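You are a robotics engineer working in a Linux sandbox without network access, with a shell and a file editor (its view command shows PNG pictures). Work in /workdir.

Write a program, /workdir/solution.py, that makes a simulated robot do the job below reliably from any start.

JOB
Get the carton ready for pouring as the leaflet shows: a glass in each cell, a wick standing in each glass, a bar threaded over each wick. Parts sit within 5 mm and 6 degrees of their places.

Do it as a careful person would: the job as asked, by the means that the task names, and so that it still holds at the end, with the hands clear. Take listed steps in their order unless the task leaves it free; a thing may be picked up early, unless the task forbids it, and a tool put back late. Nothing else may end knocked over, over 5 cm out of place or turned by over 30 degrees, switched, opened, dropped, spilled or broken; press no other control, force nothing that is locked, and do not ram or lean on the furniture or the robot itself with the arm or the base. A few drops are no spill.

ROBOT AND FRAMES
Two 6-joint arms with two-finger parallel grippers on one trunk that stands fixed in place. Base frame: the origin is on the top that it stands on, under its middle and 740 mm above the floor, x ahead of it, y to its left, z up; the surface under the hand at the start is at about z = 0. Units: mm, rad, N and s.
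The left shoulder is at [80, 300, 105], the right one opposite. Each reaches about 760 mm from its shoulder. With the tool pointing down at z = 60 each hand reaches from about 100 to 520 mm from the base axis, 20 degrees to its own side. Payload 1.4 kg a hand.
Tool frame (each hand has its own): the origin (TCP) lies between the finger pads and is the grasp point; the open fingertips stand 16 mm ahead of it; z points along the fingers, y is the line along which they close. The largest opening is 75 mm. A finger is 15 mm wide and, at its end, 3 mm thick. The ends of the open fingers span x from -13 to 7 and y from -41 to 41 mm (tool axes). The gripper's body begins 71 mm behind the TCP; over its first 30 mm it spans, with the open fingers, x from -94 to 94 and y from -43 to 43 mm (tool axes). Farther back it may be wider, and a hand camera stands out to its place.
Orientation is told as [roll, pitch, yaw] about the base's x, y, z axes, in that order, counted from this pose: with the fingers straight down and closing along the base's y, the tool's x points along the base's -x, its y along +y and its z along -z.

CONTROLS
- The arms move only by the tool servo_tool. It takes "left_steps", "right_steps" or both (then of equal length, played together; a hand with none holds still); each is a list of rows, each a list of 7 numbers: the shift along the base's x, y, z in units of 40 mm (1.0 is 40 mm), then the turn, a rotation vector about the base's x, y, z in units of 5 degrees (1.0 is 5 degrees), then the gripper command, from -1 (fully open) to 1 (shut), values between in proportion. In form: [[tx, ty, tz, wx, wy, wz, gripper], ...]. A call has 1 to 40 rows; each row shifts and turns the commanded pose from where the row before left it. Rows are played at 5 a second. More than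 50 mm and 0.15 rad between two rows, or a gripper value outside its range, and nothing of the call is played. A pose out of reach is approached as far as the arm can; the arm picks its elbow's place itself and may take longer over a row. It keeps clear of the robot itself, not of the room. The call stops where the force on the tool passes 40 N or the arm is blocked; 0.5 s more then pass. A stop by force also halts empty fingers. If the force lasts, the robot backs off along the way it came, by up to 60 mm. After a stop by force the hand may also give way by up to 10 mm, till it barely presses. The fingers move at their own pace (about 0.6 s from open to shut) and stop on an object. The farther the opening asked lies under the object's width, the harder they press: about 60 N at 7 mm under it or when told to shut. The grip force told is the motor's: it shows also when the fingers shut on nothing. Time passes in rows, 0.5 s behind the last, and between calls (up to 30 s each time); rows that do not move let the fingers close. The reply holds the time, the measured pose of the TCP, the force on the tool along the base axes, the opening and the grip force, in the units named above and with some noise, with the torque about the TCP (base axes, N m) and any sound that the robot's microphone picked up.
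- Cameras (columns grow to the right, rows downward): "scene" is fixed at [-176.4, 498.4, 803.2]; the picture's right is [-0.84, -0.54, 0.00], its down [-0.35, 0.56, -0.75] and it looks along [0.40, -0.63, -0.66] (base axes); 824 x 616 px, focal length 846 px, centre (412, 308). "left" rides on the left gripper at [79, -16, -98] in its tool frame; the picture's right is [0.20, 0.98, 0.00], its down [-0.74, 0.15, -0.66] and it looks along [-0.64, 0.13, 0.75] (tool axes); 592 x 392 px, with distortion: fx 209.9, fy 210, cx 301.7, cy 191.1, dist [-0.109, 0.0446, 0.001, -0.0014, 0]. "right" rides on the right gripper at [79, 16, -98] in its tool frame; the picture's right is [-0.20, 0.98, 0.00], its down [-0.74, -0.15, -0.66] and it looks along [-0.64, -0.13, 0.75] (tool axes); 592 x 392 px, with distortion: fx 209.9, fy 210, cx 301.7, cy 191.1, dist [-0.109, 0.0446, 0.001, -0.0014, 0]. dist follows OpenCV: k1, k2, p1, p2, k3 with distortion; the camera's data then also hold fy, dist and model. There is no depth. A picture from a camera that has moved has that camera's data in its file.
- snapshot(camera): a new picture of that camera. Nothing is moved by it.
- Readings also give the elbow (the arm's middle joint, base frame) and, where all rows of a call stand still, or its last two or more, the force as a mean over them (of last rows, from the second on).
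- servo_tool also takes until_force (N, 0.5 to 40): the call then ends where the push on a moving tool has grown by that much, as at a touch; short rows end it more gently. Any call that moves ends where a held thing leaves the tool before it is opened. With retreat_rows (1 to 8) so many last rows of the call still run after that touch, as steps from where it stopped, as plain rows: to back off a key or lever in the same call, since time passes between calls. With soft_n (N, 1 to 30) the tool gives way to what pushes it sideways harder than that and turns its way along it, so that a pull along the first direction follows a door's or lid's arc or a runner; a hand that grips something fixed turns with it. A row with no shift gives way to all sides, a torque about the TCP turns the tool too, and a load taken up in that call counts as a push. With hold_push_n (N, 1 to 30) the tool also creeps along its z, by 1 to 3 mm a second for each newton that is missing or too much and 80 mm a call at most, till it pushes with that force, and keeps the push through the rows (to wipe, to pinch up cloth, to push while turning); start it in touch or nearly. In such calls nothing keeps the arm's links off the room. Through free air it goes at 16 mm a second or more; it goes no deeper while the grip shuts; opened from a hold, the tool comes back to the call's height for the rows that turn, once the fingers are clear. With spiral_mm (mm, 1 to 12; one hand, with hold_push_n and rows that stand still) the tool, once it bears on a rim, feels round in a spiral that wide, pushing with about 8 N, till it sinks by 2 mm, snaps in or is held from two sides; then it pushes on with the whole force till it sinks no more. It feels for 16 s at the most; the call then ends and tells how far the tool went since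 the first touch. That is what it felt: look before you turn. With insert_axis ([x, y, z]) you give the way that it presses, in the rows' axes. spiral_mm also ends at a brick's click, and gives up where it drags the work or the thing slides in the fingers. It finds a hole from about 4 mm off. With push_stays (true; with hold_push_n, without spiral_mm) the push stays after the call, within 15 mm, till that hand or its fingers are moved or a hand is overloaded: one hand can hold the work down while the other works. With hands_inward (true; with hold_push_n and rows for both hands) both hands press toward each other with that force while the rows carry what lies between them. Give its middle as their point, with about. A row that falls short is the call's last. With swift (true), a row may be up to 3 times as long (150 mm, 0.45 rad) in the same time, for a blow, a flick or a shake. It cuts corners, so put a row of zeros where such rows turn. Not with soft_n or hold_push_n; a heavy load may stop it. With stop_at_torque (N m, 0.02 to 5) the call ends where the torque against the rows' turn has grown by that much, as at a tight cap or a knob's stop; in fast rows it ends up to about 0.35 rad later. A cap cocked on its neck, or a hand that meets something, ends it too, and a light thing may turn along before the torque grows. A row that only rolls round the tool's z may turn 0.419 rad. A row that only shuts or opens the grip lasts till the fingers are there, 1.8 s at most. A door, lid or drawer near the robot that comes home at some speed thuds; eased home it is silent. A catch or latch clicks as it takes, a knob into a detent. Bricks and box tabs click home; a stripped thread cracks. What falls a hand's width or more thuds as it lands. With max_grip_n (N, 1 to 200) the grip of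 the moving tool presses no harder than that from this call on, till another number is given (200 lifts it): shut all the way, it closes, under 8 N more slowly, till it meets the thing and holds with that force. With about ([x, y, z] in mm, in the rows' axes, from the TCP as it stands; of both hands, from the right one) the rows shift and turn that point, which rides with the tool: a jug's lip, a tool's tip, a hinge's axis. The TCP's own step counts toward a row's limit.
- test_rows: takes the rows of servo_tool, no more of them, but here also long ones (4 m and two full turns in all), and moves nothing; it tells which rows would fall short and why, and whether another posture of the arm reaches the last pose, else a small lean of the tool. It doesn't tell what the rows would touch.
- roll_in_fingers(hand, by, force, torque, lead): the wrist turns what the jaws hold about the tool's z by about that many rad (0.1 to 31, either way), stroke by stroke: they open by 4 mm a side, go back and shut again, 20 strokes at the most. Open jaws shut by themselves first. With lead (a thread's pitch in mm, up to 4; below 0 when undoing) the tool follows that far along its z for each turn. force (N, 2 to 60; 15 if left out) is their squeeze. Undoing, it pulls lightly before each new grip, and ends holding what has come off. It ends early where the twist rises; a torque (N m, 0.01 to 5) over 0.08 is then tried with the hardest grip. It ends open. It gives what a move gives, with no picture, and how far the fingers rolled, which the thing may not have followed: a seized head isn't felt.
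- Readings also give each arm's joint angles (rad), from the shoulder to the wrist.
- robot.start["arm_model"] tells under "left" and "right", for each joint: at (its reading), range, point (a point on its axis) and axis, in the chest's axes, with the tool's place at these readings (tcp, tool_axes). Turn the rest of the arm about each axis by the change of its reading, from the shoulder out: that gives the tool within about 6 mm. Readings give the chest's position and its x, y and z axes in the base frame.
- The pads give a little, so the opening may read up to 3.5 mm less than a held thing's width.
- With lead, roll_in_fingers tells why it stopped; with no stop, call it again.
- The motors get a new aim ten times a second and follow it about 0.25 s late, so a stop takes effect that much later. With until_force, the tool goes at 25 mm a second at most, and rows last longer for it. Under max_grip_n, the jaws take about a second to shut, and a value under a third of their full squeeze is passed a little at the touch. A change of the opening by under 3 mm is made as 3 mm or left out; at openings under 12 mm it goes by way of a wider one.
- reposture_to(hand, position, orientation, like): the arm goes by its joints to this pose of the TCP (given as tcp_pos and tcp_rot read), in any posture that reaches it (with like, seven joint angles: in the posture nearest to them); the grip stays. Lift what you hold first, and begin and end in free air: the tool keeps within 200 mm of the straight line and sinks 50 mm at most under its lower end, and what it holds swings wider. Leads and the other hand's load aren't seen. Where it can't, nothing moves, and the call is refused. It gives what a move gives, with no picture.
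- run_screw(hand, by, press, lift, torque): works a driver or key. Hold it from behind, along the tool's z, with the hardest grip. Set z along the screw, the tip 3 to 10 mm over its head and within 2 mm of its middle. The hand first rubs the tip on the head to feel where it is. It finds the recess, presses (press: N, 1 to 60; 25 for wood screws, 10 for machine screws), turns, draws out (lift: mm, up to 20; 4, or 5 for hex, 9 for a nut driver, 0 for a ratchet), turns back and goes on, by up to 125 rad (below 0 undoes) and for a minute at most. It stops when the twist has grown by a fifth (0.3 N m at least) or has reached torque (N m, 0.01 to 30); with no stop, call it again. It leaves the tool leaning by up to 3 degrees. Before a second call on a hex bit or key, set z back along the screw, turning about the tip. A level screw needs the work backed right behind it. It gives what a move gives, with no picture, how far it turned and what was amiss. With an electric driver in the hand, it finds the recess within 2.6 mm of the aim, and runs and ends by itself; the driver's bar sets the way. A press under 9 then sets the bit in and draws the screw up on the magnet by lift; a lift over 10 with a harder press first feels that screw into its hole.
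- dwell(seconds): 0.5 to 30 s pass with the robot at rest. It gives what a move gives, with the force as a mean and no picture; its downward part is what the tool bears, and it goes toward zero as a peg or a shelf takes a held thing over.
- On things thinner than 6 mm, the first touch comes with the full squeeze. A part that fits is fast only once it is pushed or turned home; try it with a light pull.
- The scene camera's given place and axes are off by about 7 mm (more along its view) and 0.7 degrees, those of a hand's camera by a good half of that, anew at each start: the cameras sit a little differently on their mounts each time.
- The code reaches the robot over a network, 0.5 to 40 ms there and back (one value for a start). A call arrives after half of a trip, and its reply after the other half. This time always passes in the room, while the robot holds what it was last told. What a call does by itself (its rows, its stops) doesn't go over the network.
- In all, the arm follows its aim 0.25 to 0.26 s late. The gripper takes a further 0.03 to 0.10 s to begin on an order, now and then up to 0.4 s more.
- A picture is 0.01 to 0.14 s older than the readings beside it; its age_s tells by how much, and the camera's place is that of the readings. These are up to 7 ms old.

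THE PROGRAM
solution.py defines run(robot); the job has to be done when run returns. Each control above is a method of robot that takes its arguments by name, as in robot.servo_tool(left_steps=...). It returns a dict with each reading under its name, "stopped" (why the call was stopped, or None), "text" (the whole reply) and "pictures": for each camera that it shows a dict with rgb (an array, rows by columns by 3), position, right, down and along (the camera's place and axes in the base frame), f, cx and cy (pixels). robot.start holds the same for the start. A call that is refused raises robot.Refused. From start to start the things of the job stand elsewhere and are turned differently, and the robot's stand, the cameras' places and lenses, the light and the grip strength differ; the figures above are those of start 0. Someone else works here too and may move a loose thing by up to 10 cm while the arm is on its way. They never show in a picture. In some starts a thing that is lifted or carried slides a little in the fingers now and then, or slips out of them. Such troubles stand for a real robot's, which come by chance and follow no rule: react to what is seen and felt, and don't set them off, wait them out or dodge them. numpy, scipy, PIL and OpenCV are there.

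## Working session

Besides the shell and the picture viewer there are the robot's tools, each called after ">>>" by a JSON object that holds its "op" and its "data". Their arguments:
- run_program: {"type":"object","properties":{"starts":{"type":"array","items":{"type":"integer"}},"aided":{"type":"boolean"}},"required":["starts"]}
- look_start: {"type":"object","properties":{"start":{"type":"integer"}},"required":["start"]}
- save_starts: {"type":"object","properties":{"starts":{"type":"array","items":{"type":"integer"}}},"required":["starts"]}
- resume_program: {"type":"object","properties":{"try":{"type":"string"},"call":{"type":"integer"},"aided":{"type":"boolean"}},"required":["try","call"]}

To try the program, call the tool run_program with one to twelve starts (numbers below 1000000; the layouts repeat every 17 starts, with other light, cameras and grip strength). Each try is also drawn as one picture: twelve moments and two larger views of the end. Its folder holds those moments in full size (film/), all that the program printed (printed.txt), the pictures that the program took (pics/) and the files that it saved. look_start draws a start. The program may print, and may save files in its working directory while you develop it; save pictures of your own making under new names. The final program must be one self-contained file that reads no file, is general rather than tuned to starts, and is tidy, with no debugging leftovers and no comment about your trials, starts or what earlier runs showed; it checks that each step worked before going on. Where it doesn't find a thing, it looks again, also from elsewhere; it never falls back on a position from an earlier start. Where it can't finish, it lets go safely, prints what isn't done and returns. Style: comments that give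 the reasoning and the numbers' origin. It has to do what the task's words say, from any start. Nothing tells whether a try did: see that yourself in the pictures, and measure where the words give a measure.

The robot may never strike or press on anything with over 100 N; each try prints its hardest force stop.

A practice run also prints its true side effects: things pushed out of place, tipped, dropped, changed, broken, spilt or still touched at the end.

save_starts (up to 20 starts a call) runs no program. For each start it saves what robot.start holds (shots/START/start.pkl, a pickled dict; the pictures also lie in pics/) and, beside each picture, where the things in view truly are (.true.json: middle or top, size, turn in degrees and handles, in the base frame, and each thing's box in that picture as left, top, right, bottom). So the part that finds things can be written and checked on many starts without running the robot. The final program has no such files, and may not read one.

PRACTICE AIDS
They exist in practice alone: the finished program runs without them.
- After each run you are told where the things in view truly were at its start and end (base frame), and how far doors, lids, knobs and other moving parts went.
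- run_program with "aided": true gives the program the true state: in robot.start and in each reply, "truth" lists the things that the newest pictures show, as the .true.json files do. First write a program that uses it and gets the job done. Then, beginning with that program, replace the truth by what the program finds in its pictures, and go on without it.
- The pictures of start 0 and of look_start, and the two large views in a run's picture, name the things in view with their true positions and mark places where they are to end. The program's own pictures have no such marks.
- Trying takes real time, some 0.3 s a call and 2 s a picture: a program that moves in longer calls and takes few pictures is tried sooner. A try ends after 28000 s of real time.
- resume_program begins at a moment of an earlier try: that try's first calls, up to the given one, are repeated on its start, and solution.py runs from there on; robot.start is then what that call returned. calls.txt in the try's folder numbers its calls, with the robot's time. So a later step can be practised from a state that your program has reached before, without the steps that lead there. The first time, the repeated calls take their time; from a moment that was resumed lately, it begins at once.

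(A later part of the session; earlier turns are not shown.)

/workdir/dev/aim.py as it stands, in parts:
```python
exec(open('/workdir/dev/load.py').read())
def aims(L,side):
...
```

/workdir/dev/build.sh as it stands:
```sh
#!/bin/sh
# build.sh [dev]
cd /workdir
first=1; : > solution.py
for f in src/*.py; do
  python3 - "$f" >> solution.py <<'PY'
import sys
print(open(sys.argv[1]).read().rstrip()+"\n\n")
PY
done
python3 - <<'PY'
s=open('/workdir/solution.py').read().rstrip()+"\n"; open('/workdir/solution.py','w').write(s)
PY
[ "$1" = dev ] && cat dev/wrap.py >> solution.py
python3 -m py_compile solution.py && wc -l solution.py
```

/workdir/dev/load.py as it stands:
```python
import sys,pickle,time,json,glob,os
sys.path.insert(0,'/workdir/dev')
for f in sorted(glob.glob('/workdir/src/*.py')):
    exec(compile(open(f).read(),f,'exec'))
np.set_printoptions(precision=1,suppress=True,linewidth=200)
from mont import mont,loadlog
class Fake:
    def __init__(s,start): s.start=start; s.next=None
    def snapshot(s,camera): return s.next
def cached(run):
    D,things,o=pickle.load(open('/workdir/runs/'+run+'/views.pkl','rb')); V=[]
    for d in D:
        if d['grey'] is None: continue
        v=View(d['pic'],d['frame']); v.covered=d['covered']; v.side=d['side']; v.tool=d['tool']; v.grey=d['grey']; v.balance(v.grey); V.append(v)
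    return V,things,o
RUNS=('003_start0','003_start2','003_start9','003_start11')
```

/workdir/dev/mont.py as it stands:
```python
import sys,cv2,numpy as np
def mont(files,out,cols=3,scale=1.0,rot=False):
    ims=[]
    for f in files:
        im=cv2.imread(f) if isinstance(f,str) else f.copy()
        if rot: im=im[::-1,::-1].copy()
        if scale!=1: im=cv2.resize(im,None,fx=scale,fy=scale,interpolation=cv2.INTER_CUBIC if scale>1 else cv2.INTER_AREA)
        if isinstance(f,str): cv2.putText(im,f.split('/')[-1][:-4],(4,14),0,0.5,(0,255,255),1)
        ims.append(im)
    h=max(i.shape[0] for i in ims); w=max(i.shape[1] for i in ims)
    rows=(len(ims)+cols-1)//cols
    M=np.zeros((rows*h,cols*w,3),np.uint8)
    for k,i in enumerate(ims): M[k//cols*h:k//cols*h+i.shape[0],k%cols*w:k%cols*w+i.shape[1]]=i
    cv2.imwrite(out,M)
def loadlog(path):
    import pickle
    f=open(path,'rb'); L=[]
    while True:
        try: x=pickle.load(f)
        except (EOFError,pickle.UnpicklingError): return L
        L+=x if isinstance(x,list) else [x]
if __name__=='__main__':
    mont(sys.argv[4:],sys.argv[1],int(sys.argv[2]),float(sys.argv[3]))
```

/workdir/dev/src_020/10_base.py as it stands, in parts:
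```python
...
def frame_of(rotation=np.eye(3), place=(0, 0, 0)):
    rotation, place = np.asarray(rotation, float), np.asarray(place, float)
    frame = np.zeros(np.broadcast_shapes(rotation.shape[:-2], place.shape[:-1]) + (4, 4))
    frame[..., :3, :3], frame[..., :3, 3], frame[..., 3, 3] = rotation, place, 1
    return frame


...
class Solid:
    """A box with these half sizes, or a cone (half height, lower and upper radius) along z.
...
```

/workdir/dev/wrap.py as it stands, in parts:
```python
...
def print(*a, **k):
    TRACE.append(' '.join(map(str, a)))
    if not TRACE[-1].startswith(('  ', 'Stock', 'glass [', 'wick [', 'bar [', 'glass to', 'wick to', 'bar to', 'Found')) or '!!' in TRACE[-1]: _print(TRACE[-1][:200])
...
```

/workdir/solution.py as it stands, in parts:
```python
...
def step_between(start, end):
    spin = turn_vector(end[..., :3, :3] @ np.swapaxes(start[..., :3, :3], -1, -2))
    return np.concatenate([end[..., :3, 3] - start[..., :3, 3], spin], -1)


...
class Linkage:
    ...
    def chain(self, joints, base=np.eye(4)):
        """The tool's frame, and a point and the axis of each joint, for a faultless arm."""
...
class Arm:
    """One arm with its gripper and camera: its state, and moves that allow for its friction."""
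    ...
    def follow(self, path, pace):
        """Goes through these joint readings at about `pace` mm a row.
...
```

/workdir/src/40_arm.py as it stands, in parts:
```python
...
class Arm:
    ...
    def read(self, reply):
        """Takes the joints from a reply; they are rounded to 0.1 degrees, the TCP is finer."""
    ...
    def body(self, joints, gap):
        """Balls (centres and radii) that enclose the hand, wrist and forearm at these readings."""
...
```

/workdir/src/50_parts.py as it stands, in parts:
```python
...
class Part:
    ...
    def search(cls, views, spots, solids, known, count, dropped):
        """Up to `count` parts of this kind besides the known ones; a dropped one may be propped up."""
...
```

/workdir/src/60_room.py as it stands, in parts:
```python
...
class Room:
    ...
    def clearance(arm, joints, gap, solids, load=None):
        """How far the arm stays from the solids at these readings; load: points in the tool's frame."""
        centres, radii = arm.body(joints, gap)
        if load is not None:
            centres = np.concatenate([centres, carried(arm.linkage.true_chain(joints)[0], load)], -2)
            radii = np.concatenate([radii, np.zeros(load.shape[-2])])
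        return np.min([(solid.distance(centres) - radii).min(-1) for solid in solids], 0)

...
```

```bash
cd /workdir; export OMP_NUM_THREADS=1; cat > dev/msg.py <<'E'
import sys,glob,re,collections,numpy as np; sys.path.insert(0,'dev'); from mont import loadlog
K=collections.Counter()
for d in sorted(glob.glob('runs/*/log.pkl')):
    if d<'runs/012': continue
    L=loadlog(d); n=0
    for i,(nm,k,r) in enumerate(L):
        for key in r:
            K[re.sub('left|right','S',key)]+=1
            if 'reach' in key:
                n+=1; s=key.split()[0]
                if n<4: print(d.split('/')[1],i,str(r[key])[:170],np.round(r[s+'_joint angles'],2).tolist())
        if nm=='servo_tool':
            for l in r['text'].split('\n'):
                if not re.match(r'(clock|left|right|chest)[^:]*:',l): K['TEXT '+re.sub(r'[\d.]+','N',l)[:140]]+=1
    if n>3: print('   ...',n)
for k,v in K.items(): print(v,k)
E
python3 dev/msg.py
```

```text
025_start300044 290 row 18 (row 18: the arm would meet the robot's body; short by 9.0 mm and 0.052 rad) [1.04, -1.16, 0.0, 2.71, 0.5, 1.9, 0.19]
025_start300044 292 row 8 (row 8: the arm would meet the robot's body; short by 4.0 mm and 0.017 rad) [1.1, -1.14, 0.0, 2.72, 0.52, 1.96, 0.26]
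31146 stopped
31146 text
16329 clock
32658 S_tcp_pos
32658 S_tcp_rot
32658 S_contact_force
32658 S_wrist_torque
32658 S_finger_gap
32658 S_grip_force
32658 S_joint angles
32658 S_elbow
16329 chest position
16329 chest axes
31146 truth
31146 pictures
52 arm_model
16277 S joints allow a turn about the tool's z of
14817 taken
6116 S_mean force
2 stopped in row 8 (S hand)
5 TEXT stopped in row N (right hand): the held thing left the tool; the commanded pose is now the measured one
672 stops so far
1 stopped in row 34 (S hand)
672 TEXT stops so far: N, the hardest at N N
2 TEXT stopped in row N (left hand): the force on the tool passed its limit at N N (the readings are from after the stop); the commanded pose is no
2 stopped in row 12 (S hand)
2 stopped in row 10 (S hand)
1 stopped in row 5 (S hand)
1 heard
1 TEXT heard: thud
4 stopped in row 4 (S hand)
1 TEXT stopped in row N (left hand): the held thing left the tool; the commanded pose is now the measured one
2 S hand out of reach, approached as far as the arm can
1 stopped in row 2 (S hand)
9 TEXT stopped in row N (right hand): the force on the tool passed its limit at N N (the readings are from after the stop); the commanded pose is n
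2 stopped in row 7 (S hand)
1 stopped in row 9 (S hand)
1 stopped in row 6 (S hand)
1 stopped in row 24 (S hand)
1 TEXT stopped in row N (right hand): the force on the tool changed by as much as was asked; the commanded pose now lies on the row's line, as far 
```

```bash
cd /workdir; cat > dev/exp_body.py <<'E'


import pickle, re
def run(robot):
    rng = np.random.default_rng(1); out = []
    for side in ("right", "left"):
        arm = Arm(robot, side); sign = 1 if side == "right" else -1
        for n in range(900 if side == "right" else 250):
            q = rng.uniform([-1.4, -1.5, 1.6, -0.9, 0.4, -2.0], [1.9, 0.9, 3.05, 1.5, 2.75, 2.0])
            if n % 3: q[2] = rng.uniform(2.3, 3.05)
            q[0] *= sign
            if arm.linkage.chain(q)[0][2, 3] < -10: continue
            path = np.linspace(arm.joints, q, 41); frames = arm.linkage.chain(path)[0]
            steps = step_between(frames[:-1], frames[1:])
            rows = np.hstack([steps[:, :3] / 40, np.degrees(steps[:, 3:]) / 5, -np.ones((40, 1))]).tolist()
            try: r = robot.test_rows(**{side + "_steps": rows})
            except robot.Refused as e: out.append((side, path, "refused " + str(e))); continue
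            out.append((side, path, r["text"]))
            if len(out) < 4: print(list(r), r["text"])
    pickle.dump((robot.start, out), open("body.pkl", "wb"))
    # resynchronising by reposture_to
    arm = Arm(robot, "right")
    arm.follow([arm.joints + [0.4, -0.2, 0.1, -0.2, 0.1, 0.3]], 20)
    r = robot.dwell(seconds=0.5)
    for k in range(3):
        print("before", r["clock"], r["right_tcp_pos"], r["right_tcp_rot"], r["right_joint angles"])
        try: r = robot.reposture_to(hand="right", position=r["right_tcp_pos"], orientation=r["right_tcp_rot"], like=r["right_joint angles"])
        except robot.Refused as e: print("refused", e); break
        print("after", r["clock"], r["right_tcp_pos"], r["right_tcp_rot"], r["right_joint angles"], r["stopped"], [l for l in r["text"].split("\n") if not l.startswith(("left_", "right_", "chest"))])
E
dev/build.sh; cat dev/exp_body.py >> solution.py; python3 -m py_compile solution.py
```

```text
2116 solution.py
```

>>> {"op": "run_program", "data": {"starts": [0], "aided": true}}

```text
start 0: the program ran to its end; ended at 33 s after 833 calls; force stops 0; side effects: none; picture: runs/026_start0/film.png
truly, at the start (base frame, mm): petal glass middle [248.0, 32.0, 43.0], turned -2.0 degrees; long wick middle [225.0, -365.0, 59.0], turned -90.0 degrees; centring bar middle [225.0, -465.0, 28.0], turned -90.0 degrees; petal glass middle [156.0, 25.0, 43.0], turned 49.0 degrees; long wick middle [285.0, -365.0, 59.0], turned -90.0 degrees; centring bar middle [285.0, -465.0, 28.0], turned -90.0 degrees; petal glass middle [313.0, 172.0, 43.0], turned 80.0 degrees; long wick middle [345.0, -365.0, 59.0], turned -90.0 degrees; centring bar middle [345.0, -465.0, 28.0], turned -90.0 degrees; petal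 glass middle [410.0, -97.0, 43.0], turned -88.0 degrees; long wick middle [405.0, -365.0, 59.0], turned -90.0 degrees; centring bar middle [405.0, -465.0, 28.0], turned -90.0 degrees; pouring carton middle [315.0, -170.0, 30.0], turned -90.0 degrees; dark grey work board middle [315.0, -170.0, 14.0], turned -90.0 degrees; wicking leaflet middle [590.0, -198.0, 133.0], turned -90.0 degrees
truly, at the end (base frame, mm): petal glass middle [248.0, 32.0, 43.0], turned -2.0 degrees; long wick middle [225.0, -365.0, 59.0], turned -90.0 degrees; centring bar middle [225.0, -465.0, 28.0], turned -90.0 degrees; petal glass middle [156.0, 25.0, 43.0], turned 49.0 degrees; long wick middle [285.0, -365.0, 59.0], turned -90.0 degrees; centring bar middle [285.0, -465.0, 28.0], turned -90.0 degrees; petal glass middle [313.0, 172.0, 43.0], turned 80.0 degrees; long wick middle [345.0, -365.0, 59.0], turned -90.0 degrees; centring bar middle [345.0, -465.0, 28.0], turned -90.0 degrees; petal glass middle [410.0, -97.0, 43.0], turned -88.0 degrees; long wick middle [405.0, -365.0, 59.0], turned -90.0 degrees; centring bar middle [405.0, -465.0, 28.0], turned -90.0 degrees; pouring carton middle [315.0, -170.0, 30.0], turned -90.0 degrees; dark grey work board middle [315.0, -170.0, 14.0], turned -90.0 degrees; wicking leaflet middle [590.0, -198.0, 133.0], turned -90.0 degrees
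['stopped', 'text', 'every row is in reach', 'truth', 'pictures'] every row is in reach
['stopped', 'text', 'every row is in reach', 'truth', 'pictures'] every row is in reach
['stopped', 'text', 'every row is in reach', 'truth', 'pictures'] every row is in reach
before 31.2 [321.3, -393.1, 148.2] [-0.192, -0.239, 0.098] [-0.229, -0.086, 0.0, 1.817, 1.124, 1.676, -0.319]
after 31.9 [321.3, -393.0, 148.2] [-0.19, -0.239, 0.099] [-0.229, -0.087, 0.0, 1.817, 1.124, 1.676, -0.321] None ['clock: 31.9']
before 31.9 [321.3, -393.0, 148.2] [-0.19, -0.239, 0.099] [-0.229, -0.087, 0.0, 1.817, 1.124, 1.676, -0.321]
after 32.7 [321.3, -393.0, 148.2] [-0.19, -0.239, 0.099] [-0.229, -0.087, 0.0, 1.817, 1.124, 1.676, -0.321] None ['clock: 32.7']
before 32.7 [321.3, -393.0, 148.2] [-0.19, -0.239, 0.099] [-0.229, -0.087, 0.0, 1.817, 1.124, 1.676, -0.321]
after 33.4 [321.3, -393.0, 148.2] [-0.19, -0.239, 0.099] [-0.229, -0.087, 0.0, 1.817, 1.124, 1.676, -0.321] None ['clock: 33.4']
```

```bash
cd /workdir; export OMP_NUM_THREADS=1; python3 - <<'E'
exec(open('dev/load.py').read())
import re,collections
st,out=pickle.load(open('runs/026_start0/body.pkl','rb'))
print(len(out)); K=collections.Counter()
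for s,p,t in out:
    K[re.sub(r'[\d.]+','N',re.sub(r'\d+(, \d+)+','N',t))[:130]]+=1
for k,v in K.most_common(12): print(v,k)
print([t for s,p,t in out if 'body' in t][:3])
E
```

```text
828
608 every row is in reach
163 right hand would fall short: row N (row N: the arm would meet the robot's body; short by N mm and N rad; no clear posture reaches 
45 left hand would fall short: row N (row N: the arm would meet the robot's body; short by N mm and N rad; no clear posture reaches t
6 right hand would fall short: row N (row N: the arm would meet the robot's body; short by N mm and N rad; another posture of the ar
4 right hand would fall short: row N (row N: the arm can't take that pose from this posture; short by N mm and N rad; another postur
1 right hand would fall short: row N (row N: joint N at its end (N is at the shoulder); short by N mm and N rad; another posture of 
1 left hand would fall short: row N (row N: the arm would meet the other arm; short by N mm and N rad; no clear posture reaches the 
["right hand would fall short: row 26, 27, 28, 29, 30, 31, 32, 33, 34, 35, 36, 37, 38, 39, 40 (row 26: the arm would meet the robot's body; short by 6.0 mm and 0.052 rad; no clear posture reaches the last pose from here)", "right hand would fall short: row 19, 20, 21, 22, 23, 24, 25, 26, 27, 28, 29, 30, 31, 32, 33, 34, 35, 36, 37, 38, 39, 40 (row 19: the arm would meet the robot's body; short by 9.0 mm and 0.035 rad; no clear posture reaches the last pose from here)", "right hand would fall short: row 20, 21, 22, 23, 24, 25, 26, 27, 28, 29, 30, 31, 32, 33, 38, 39, 40 (row 20: the arm would meet the robot's body; short by 8.0 mm and 0.052 rad; no clear posture reaches the last pose from here)"]
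```

```bash
cd /workdir; export OMP_NUM_THREADS=1; cat > dev/body.py <<'E'
exec(open('/workdir/dev/load.py').read())
import re
st,out=pickle.load(open('runs/026_start0/body.pkl','rb'))
arms={s:Arm(Fake(st),s) for s in ('left','right')}
for a in arms.values(): a.linkage.errors=0*a.linkage.errors
OK={s:[] for s in arms}; BAD={s:[] for s in arms}
for s,p,t in out:
    m=re.search(r"\(row (\d+): ([^;]*);",t)
    if not m: OK[s]+=list(p[1:])
    else:
        k=int(m.group(1)); OK[s]+=list(p[1:k])
        if 'body' in m.group(2): BAD[s].append(p[k])
OK={s:np.array(v) for s,v in OK.items()}; BAD={s:np.array(v) for s,v in BAD.items()}
def trunk(arm): return [Solid(arm.linkage.base @ frame_of(place=half * Z), (half, radius, radius), True) for half, radius in ((50, 54), (350, 32))]
if __name__=='__main__':
  for s,a in arms.items():
    print(a.linkage.points)
    for nm,Q in (('ok',OK[s]),('bad',BAD[s])):
        c=Room.clearance(a,Q,75,[a.column]); t=Room.clearance(a,Q,75,trunk(a))
        print(s,nm,len(Q),'column',np.percentile(c,[0,1,5,25,50,75,95,100]),'trunk',np.percentile(t,[0,1,5,25,50,75,95,100]),'both',np.percentile(np.minimum(c,t),[0,1,5,25,50,75,95,100]))
  a=arms['right']; Q=BAD['right']; c=np.minimum(Room.clearance(a,Q,75,[a.column]),Room.clearance(a,Q,75,trunk(a))); np.set_printoptions(precision=2)
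  for i in np.argsort(-c)[:45]:
      T,P,_=a.linkage.chain(Q[i]); print(round(c[i]),Q[i],'tcp',T[:3,3].round(),'elbow',P[2].round(),'w4',P[3].round(),'w5',P[4].round())
E
python3 dev/body.py
```

```text
[[ 60.1 300.1  64. ]
 [ 80.1 299.9 104.9]
 [191.9 299.2 344.1]
 [443.9 297.6 355.2]
 [482.9 297.3 280.9]
 [443.1 297.3 245.9]]
left ok 6619 column [-26.8   5.9  38.1 105.7 148.5 164.9 171.1 172.9] trunk [-28.3  29.6  97.9 204.5 232.4 266.8 303.8 401.9] both [-28.3   2.7  33.1 101.3 147.5 164.9 171.1 172.9]
left bad 45 column [-31.7 -28.2 -18.4  -9.2   1.9  18.9  42.9 105.3] trunk [-30.9 -22.3  61.4 142.7 206.  241.6 316.6 329.9] both [-31.7 -31.3 -22.8 -10.1   1.3  15.9  34.1  43.7]
[[  60.1 -299.9   64. ]
 [  76.3 -311.7  104.9]
 [ 100.8 -329.6  367.2]
 [ 304.3 -478.5  361.6]
 [ 335.6 -501.4  287.2]
 [ 303.2 -478.1  252.3]]
right ok 24024 column [-29.9   2.8  24.4  81.8 119.1 140.1 165.5 172.9] trunk [-47.2  17.9  80.2 186.1 223.1 245.9 274.1 435.6] both [-47.2  -2.   20.4  75.3 115.6 139.2 165.3 172.9]
right bad 169 column [-34.1 -25.9 -16.6  -4.9   4.2  18.5 124.3 162.9] trunk [-55.  -42.6 -28.1 100.6 163.  213.  276.5 350.2] both [-55.  -42.6 -30.   -9.8  -0.4   8.2  32.8  52.7]
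53 [-0.82  0.3   2.21  1.34  1.71 -1.28] tcp [ 102. -440.   27.] elbow [ 127. -372.  357.] w4 [ 259. -513.  196.] w5 [ 246. -500.  114.]
47 [ 0.68  0.06  2.33  1.23  1.08 -1.29] tcp [ 131. -189.   21.] elbow [  89. -277.  368.] w4 [ 253. -145.  229.] w5 [ 253. -144.  145.]
47 [-1.12  0.65  2.22  1.44  1.18  1.24] tcp [ 197. -347.   26.] elbow [ 139. -462.  315.] w4 [ 193. -572.   95.] w5 [ 170. -524.   29.]
46 [-1.26  0.54  2.27  1.33  1.98 -1.72] tcp [  -5. -446.    0.] elbow [ 108. -449.  331.] w4 [ 150. -578.  118.] w5 [ 137. -539.   45.]
41 [0.76 0.45 2.4  1.09 0.82 0.13] tcp [  49. -148.   23.] elbow [ 159. -207.  342.] w4 [ 252. -119.  125.] w5 [ 233. -137.   45.]
38 [0.85 0.43 2.36 1.2  2.31 1.22] tcp [ 184. -284.   -1.] elbow [ 146. -203.  345.] w4 [239. -96. 137.] w5 [ 220. -118.   58.]
35 [ 1.01 -0.2   2.53  1.    1.69 -1.53] tcp [ 189. -215.    8.] elbow [  43. -326.  364.] w4 [ 159. -142.  237.] w5 [ 172. -121.  157.]
35 [-1.29 -0.32  2.38  1.24  1.58 -1.58] tcp [  55. -451.   56.] elbow [  43. -240.  356.] w4 [ 110. -475.  293.] w5 [ 117. -501.  213.]
34 [ 1.55 -0.45  2.42  1.09  1.51 -0.87] tcp [  87. -153.   60.] elbow [  58. -394.  343.] w4 [  64. -145.  303.] w5 [ 65. -99. 233.]
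31 [-0.44  0.15  2.33  1.26  1.93 -0.46] tcp [ 116. -412.   48.] elbow [ 113. -325.  366.] w4 [ 292. -410.  210.] w5 [ 284. -406.  126.]
30 [ 0.22 -0.39  2.31  1.35  1.43 -0.28] tcp [ 151. -268.   89.] elbow [ -19. -318.  349.] w4 [ 226. -262.  321.] w5 [ 254. -256.  243.]
29 [0.05 0.27 2.4  1.24 1.04 0.5 ] tcp [ 139. -194.   47.] elbow [ 151. -296.  359.] w4 [ 315. -288.  168.] w5 [ 292. -289.   88.]
27 [ 1.3  -0.5   2.49  1.06  1.56  0.6 ] tcp [  69. -170.   49.] elbow [  32. -403.  336.] w4 [  97. -164.  291.] w5 [ 110. -119.  221.]
26 [ 0.78  0.14  2.31  1.18  1.27 -0.65] tcp [ 126. -200.   21.] elbow [  99. -261.  367.] w4 [ 244. -117.  218.] w5 [ 244. -116.  134.]
26 [ 0.93  0.03  2.28  1.33  1.28 -0.13] tcp [  85. -197.   63.] elbow [  76. -278.  369.] w4 [ 208. -101.  248.] w5 [ 208. -101.  164.]
25 [-0.13  0.38  2.31  1.39  2.03 -0.34] tcp [ 129. -396.   62.] elbow [ 176. -315.  350.] w4 [ 337. -335.  157.] w5 [ 302. -330.   82.]
25 [-1.12 -1.23  1.73  1.12  1.61 -1.42] tcp [  48. -390.  419.] elbow [-40. -95. 194.] w4 [ -11. -154.  438.] w5 [  22. -222.  473.]
23 [ 0.42  0.19  2.58  0.4   0.6  -0.08] tcp [ 155. -109.  -12.] elbow [ 124. -271.  364.] w4 [ 255. -212.  157.] w5 [ 289. -197.   82.]
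22 [-0.36  0.44  2.25  1.4   1.88 -0.59] tcp [ 118. -401.   47.] elbow [ 183. -347.  344.] w4 [ 334. -404.  151.] w5 [ 300. -391.   75.]
22 [ 0.69 -0.75  2.85  0.57  0.83  0.9 ] tcp [  76. -108.   57.] elbow [ -63. -401.  299.] w4 [ 123. -248.  225.] w5 [ 176. -204.  177.]
19 [ 1.17  0.02  2.52  1.04  1.92 -0.78] tcp [ 175. -249.   15.] elbow [  70. -275.  369.] w4 [ 143. -102.  200.] w5 [145. -99. 117.]
19 [1.27 0.48 2.59 0.8  0.62 0.18] tcp [ -51. -186.    5.] elbow [ 103. -164.  339.] w4 [125. -91.  98.] w5 [ 119. -110.   17.]
18 [-0.39  0.6   2.37  1.07  1.01 -0.19] tcp [ 160. -253.  -12.] elbow [ 215. -364.  324.] w4 [ 310. -404.   93.] w5 [ 280. -391.   16.]
17 [-0.66  0.08  2.31  1.36  1.19 -0.36] tcp [ 155. -313.   62.] elbow [  92. -324.  368.] w4 [ 259. -454.  230.] w5 [ 251. -448.  147.]
17 [ 0.98 -0.4   2.42  1.17  1.13  0.13] tcp [  58. -165.   77.] elbow [  14. -369.  348.] w4 [ 151. -163.  296.] w5 [ 172. -133.  221.]
17 [ 0.54  0.44  2.3   1.29  0.99 -0.54] tcp [  96. -193.   29.] elbow [ 173. -232.  344.] w4 [ 303. -153.  143.] w5 [ 276. -169.   65.]
16 [0.41 0.55 2.33 1.29 2.12 0.13] tcp [ 157. -348.   34.] elbow [ 205. -238.  330.] w4 [ 317. -190.  110.] w5 [ 278. -206.   38.]
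16 [-0.31 -0.86  2.28  1.36  2.27  0.27] tcp [ 112. -419.  163.] elbow [-112. -244.  276.] w4 [ 109. -316.  374.] w5 [ 170. -335.  319.]
15 [-0.33  0.45  2.25  1.34  1.67  0.16] tcp [ 130. -333.   32.] elbow [ 188. -343.  342.] w4 [ 338. -394.  146.] w5 [ 306. -383.   69.]
15 [0.26 0.49 2.38 1.16 1.19 0.52] tcp [ 108. -202.    9.] elbow [ 201. -263.  337.] w4 [ 318. -231.  116.] w5 [ 286. -240.   39.]
13 [-0.65  0.4   2.4   1.02  0.9  -0.19] tcp [ 196. -281.    1.] elbow [ 157. -374.  348.] w4 [ 268. -458.  138.] w5 [ 256. -448.   56.]
12 [-0.62 -0.38  2.5   1.13  1.68 -1.04] tcp [ 120. -411.   42.] elbow [  -4. -254.  350.] w4 [ 191. -394.  273.] w5 [ 217. -412.  196.]
12 [ 0.54  0.41  2.35  1.04  1.4  -0.23] tcp [ 128. -239.  -21.] elbow [ 168. -235.  347.] w4 [ 293. -161.  141.] w5 [ 280. -168.   58.]
11 [-0.86 -0.25  2.37  1.4   1.6  -1.3 ] tcp [  86. -402.   66.] elbow [  31. -266.  361.] w4 [ 188. -447.  283.] w5 [ 193. -454.  200.]
10 [ 1.2  -1.04  2.71  0.48  2.35 -0.03] tcp [ 234. -176.  131.] elbow [ -14. -494.  238.] w4 [  75. -261.  273.] w5 [ 105. -183.  266.]
10 [ 1.42  0.3   2.61  0.91  2.19 -0.87] tcp [ 193. -249.    2.] elbow [  75. -203.  357.] w4 [ 92. -90. 133.] w5 [  90. -106.   50.]
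10 [ 0.4  -0.01  2.33  1.3   1.41 -0.4 ] tcp [ 140. -256.   50.] elbow [  77. -293.  369.] w4 [ 279. -207.  245.] w5 [ 279. -206.  161.]
10 [-1.04  0.02  2.47  1.32  1.1   0.79] tcp [ 184. -306.   67.] elbow [  73. -321.  369.] w4 [ 173. -490.  211.] w5 [ 166. -478.  129.]
9 [-0.85 -0.59  2.54  1.14  1.8   1.57] tcp [ 153. -397.   44.] elbow [ -24. -204.  324.] w4 [ 141. -392.  289.] w5 [ 170. -424.  217.]
9 [-0.25  0.09  2.32  1.11  0.99 -0.33] tcp [ 206. -256.   34.] elbow [ 103. -311.  368.] w4 [ 304. -362.  224.] w5 [ 313. -365.  140.]
9 [ 0.76 -0.27  2.33  1.37  1.5  -0.67] tcp [ 138. -248.   75.] elbow [  23. -335.  359.] w4 [ 200. -167.  297.] w5 [ 213. -155.  215.]
9 [-0.34  0.45  2.36  1.27  1.15 -0.67] tcp [ 131. -279.   18.] elbow [ 186. -345.  343.] w4 [ 315. -391.  131.] w5 [ 281. -379.   56.]
8 [ 0.03  0.44  2.31  1.28  1.57 -0.05] tcp [ 127. -301.   23.] elbow [ 193. -296.  344.] w4 [ 342. -292.  140.] w5 [ 309. -293.   63.]
8 [ 0.64 -0.35  2.35  1.38  1.8  -0.53] tcp [ 164. -296.   90.] elbow [   4. -342.  353.] w4 [ 203. -194.  306.] w5 [ 219. -182.  224.]
8 [0.21 0.29 2.35 1.12 2.16 0.11] tcp [ 183. -364.   23.] elbow [ 152. -280.  358.] w4 [ 320. -244.  173.] w5 [ 310. -246.   90.]
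```

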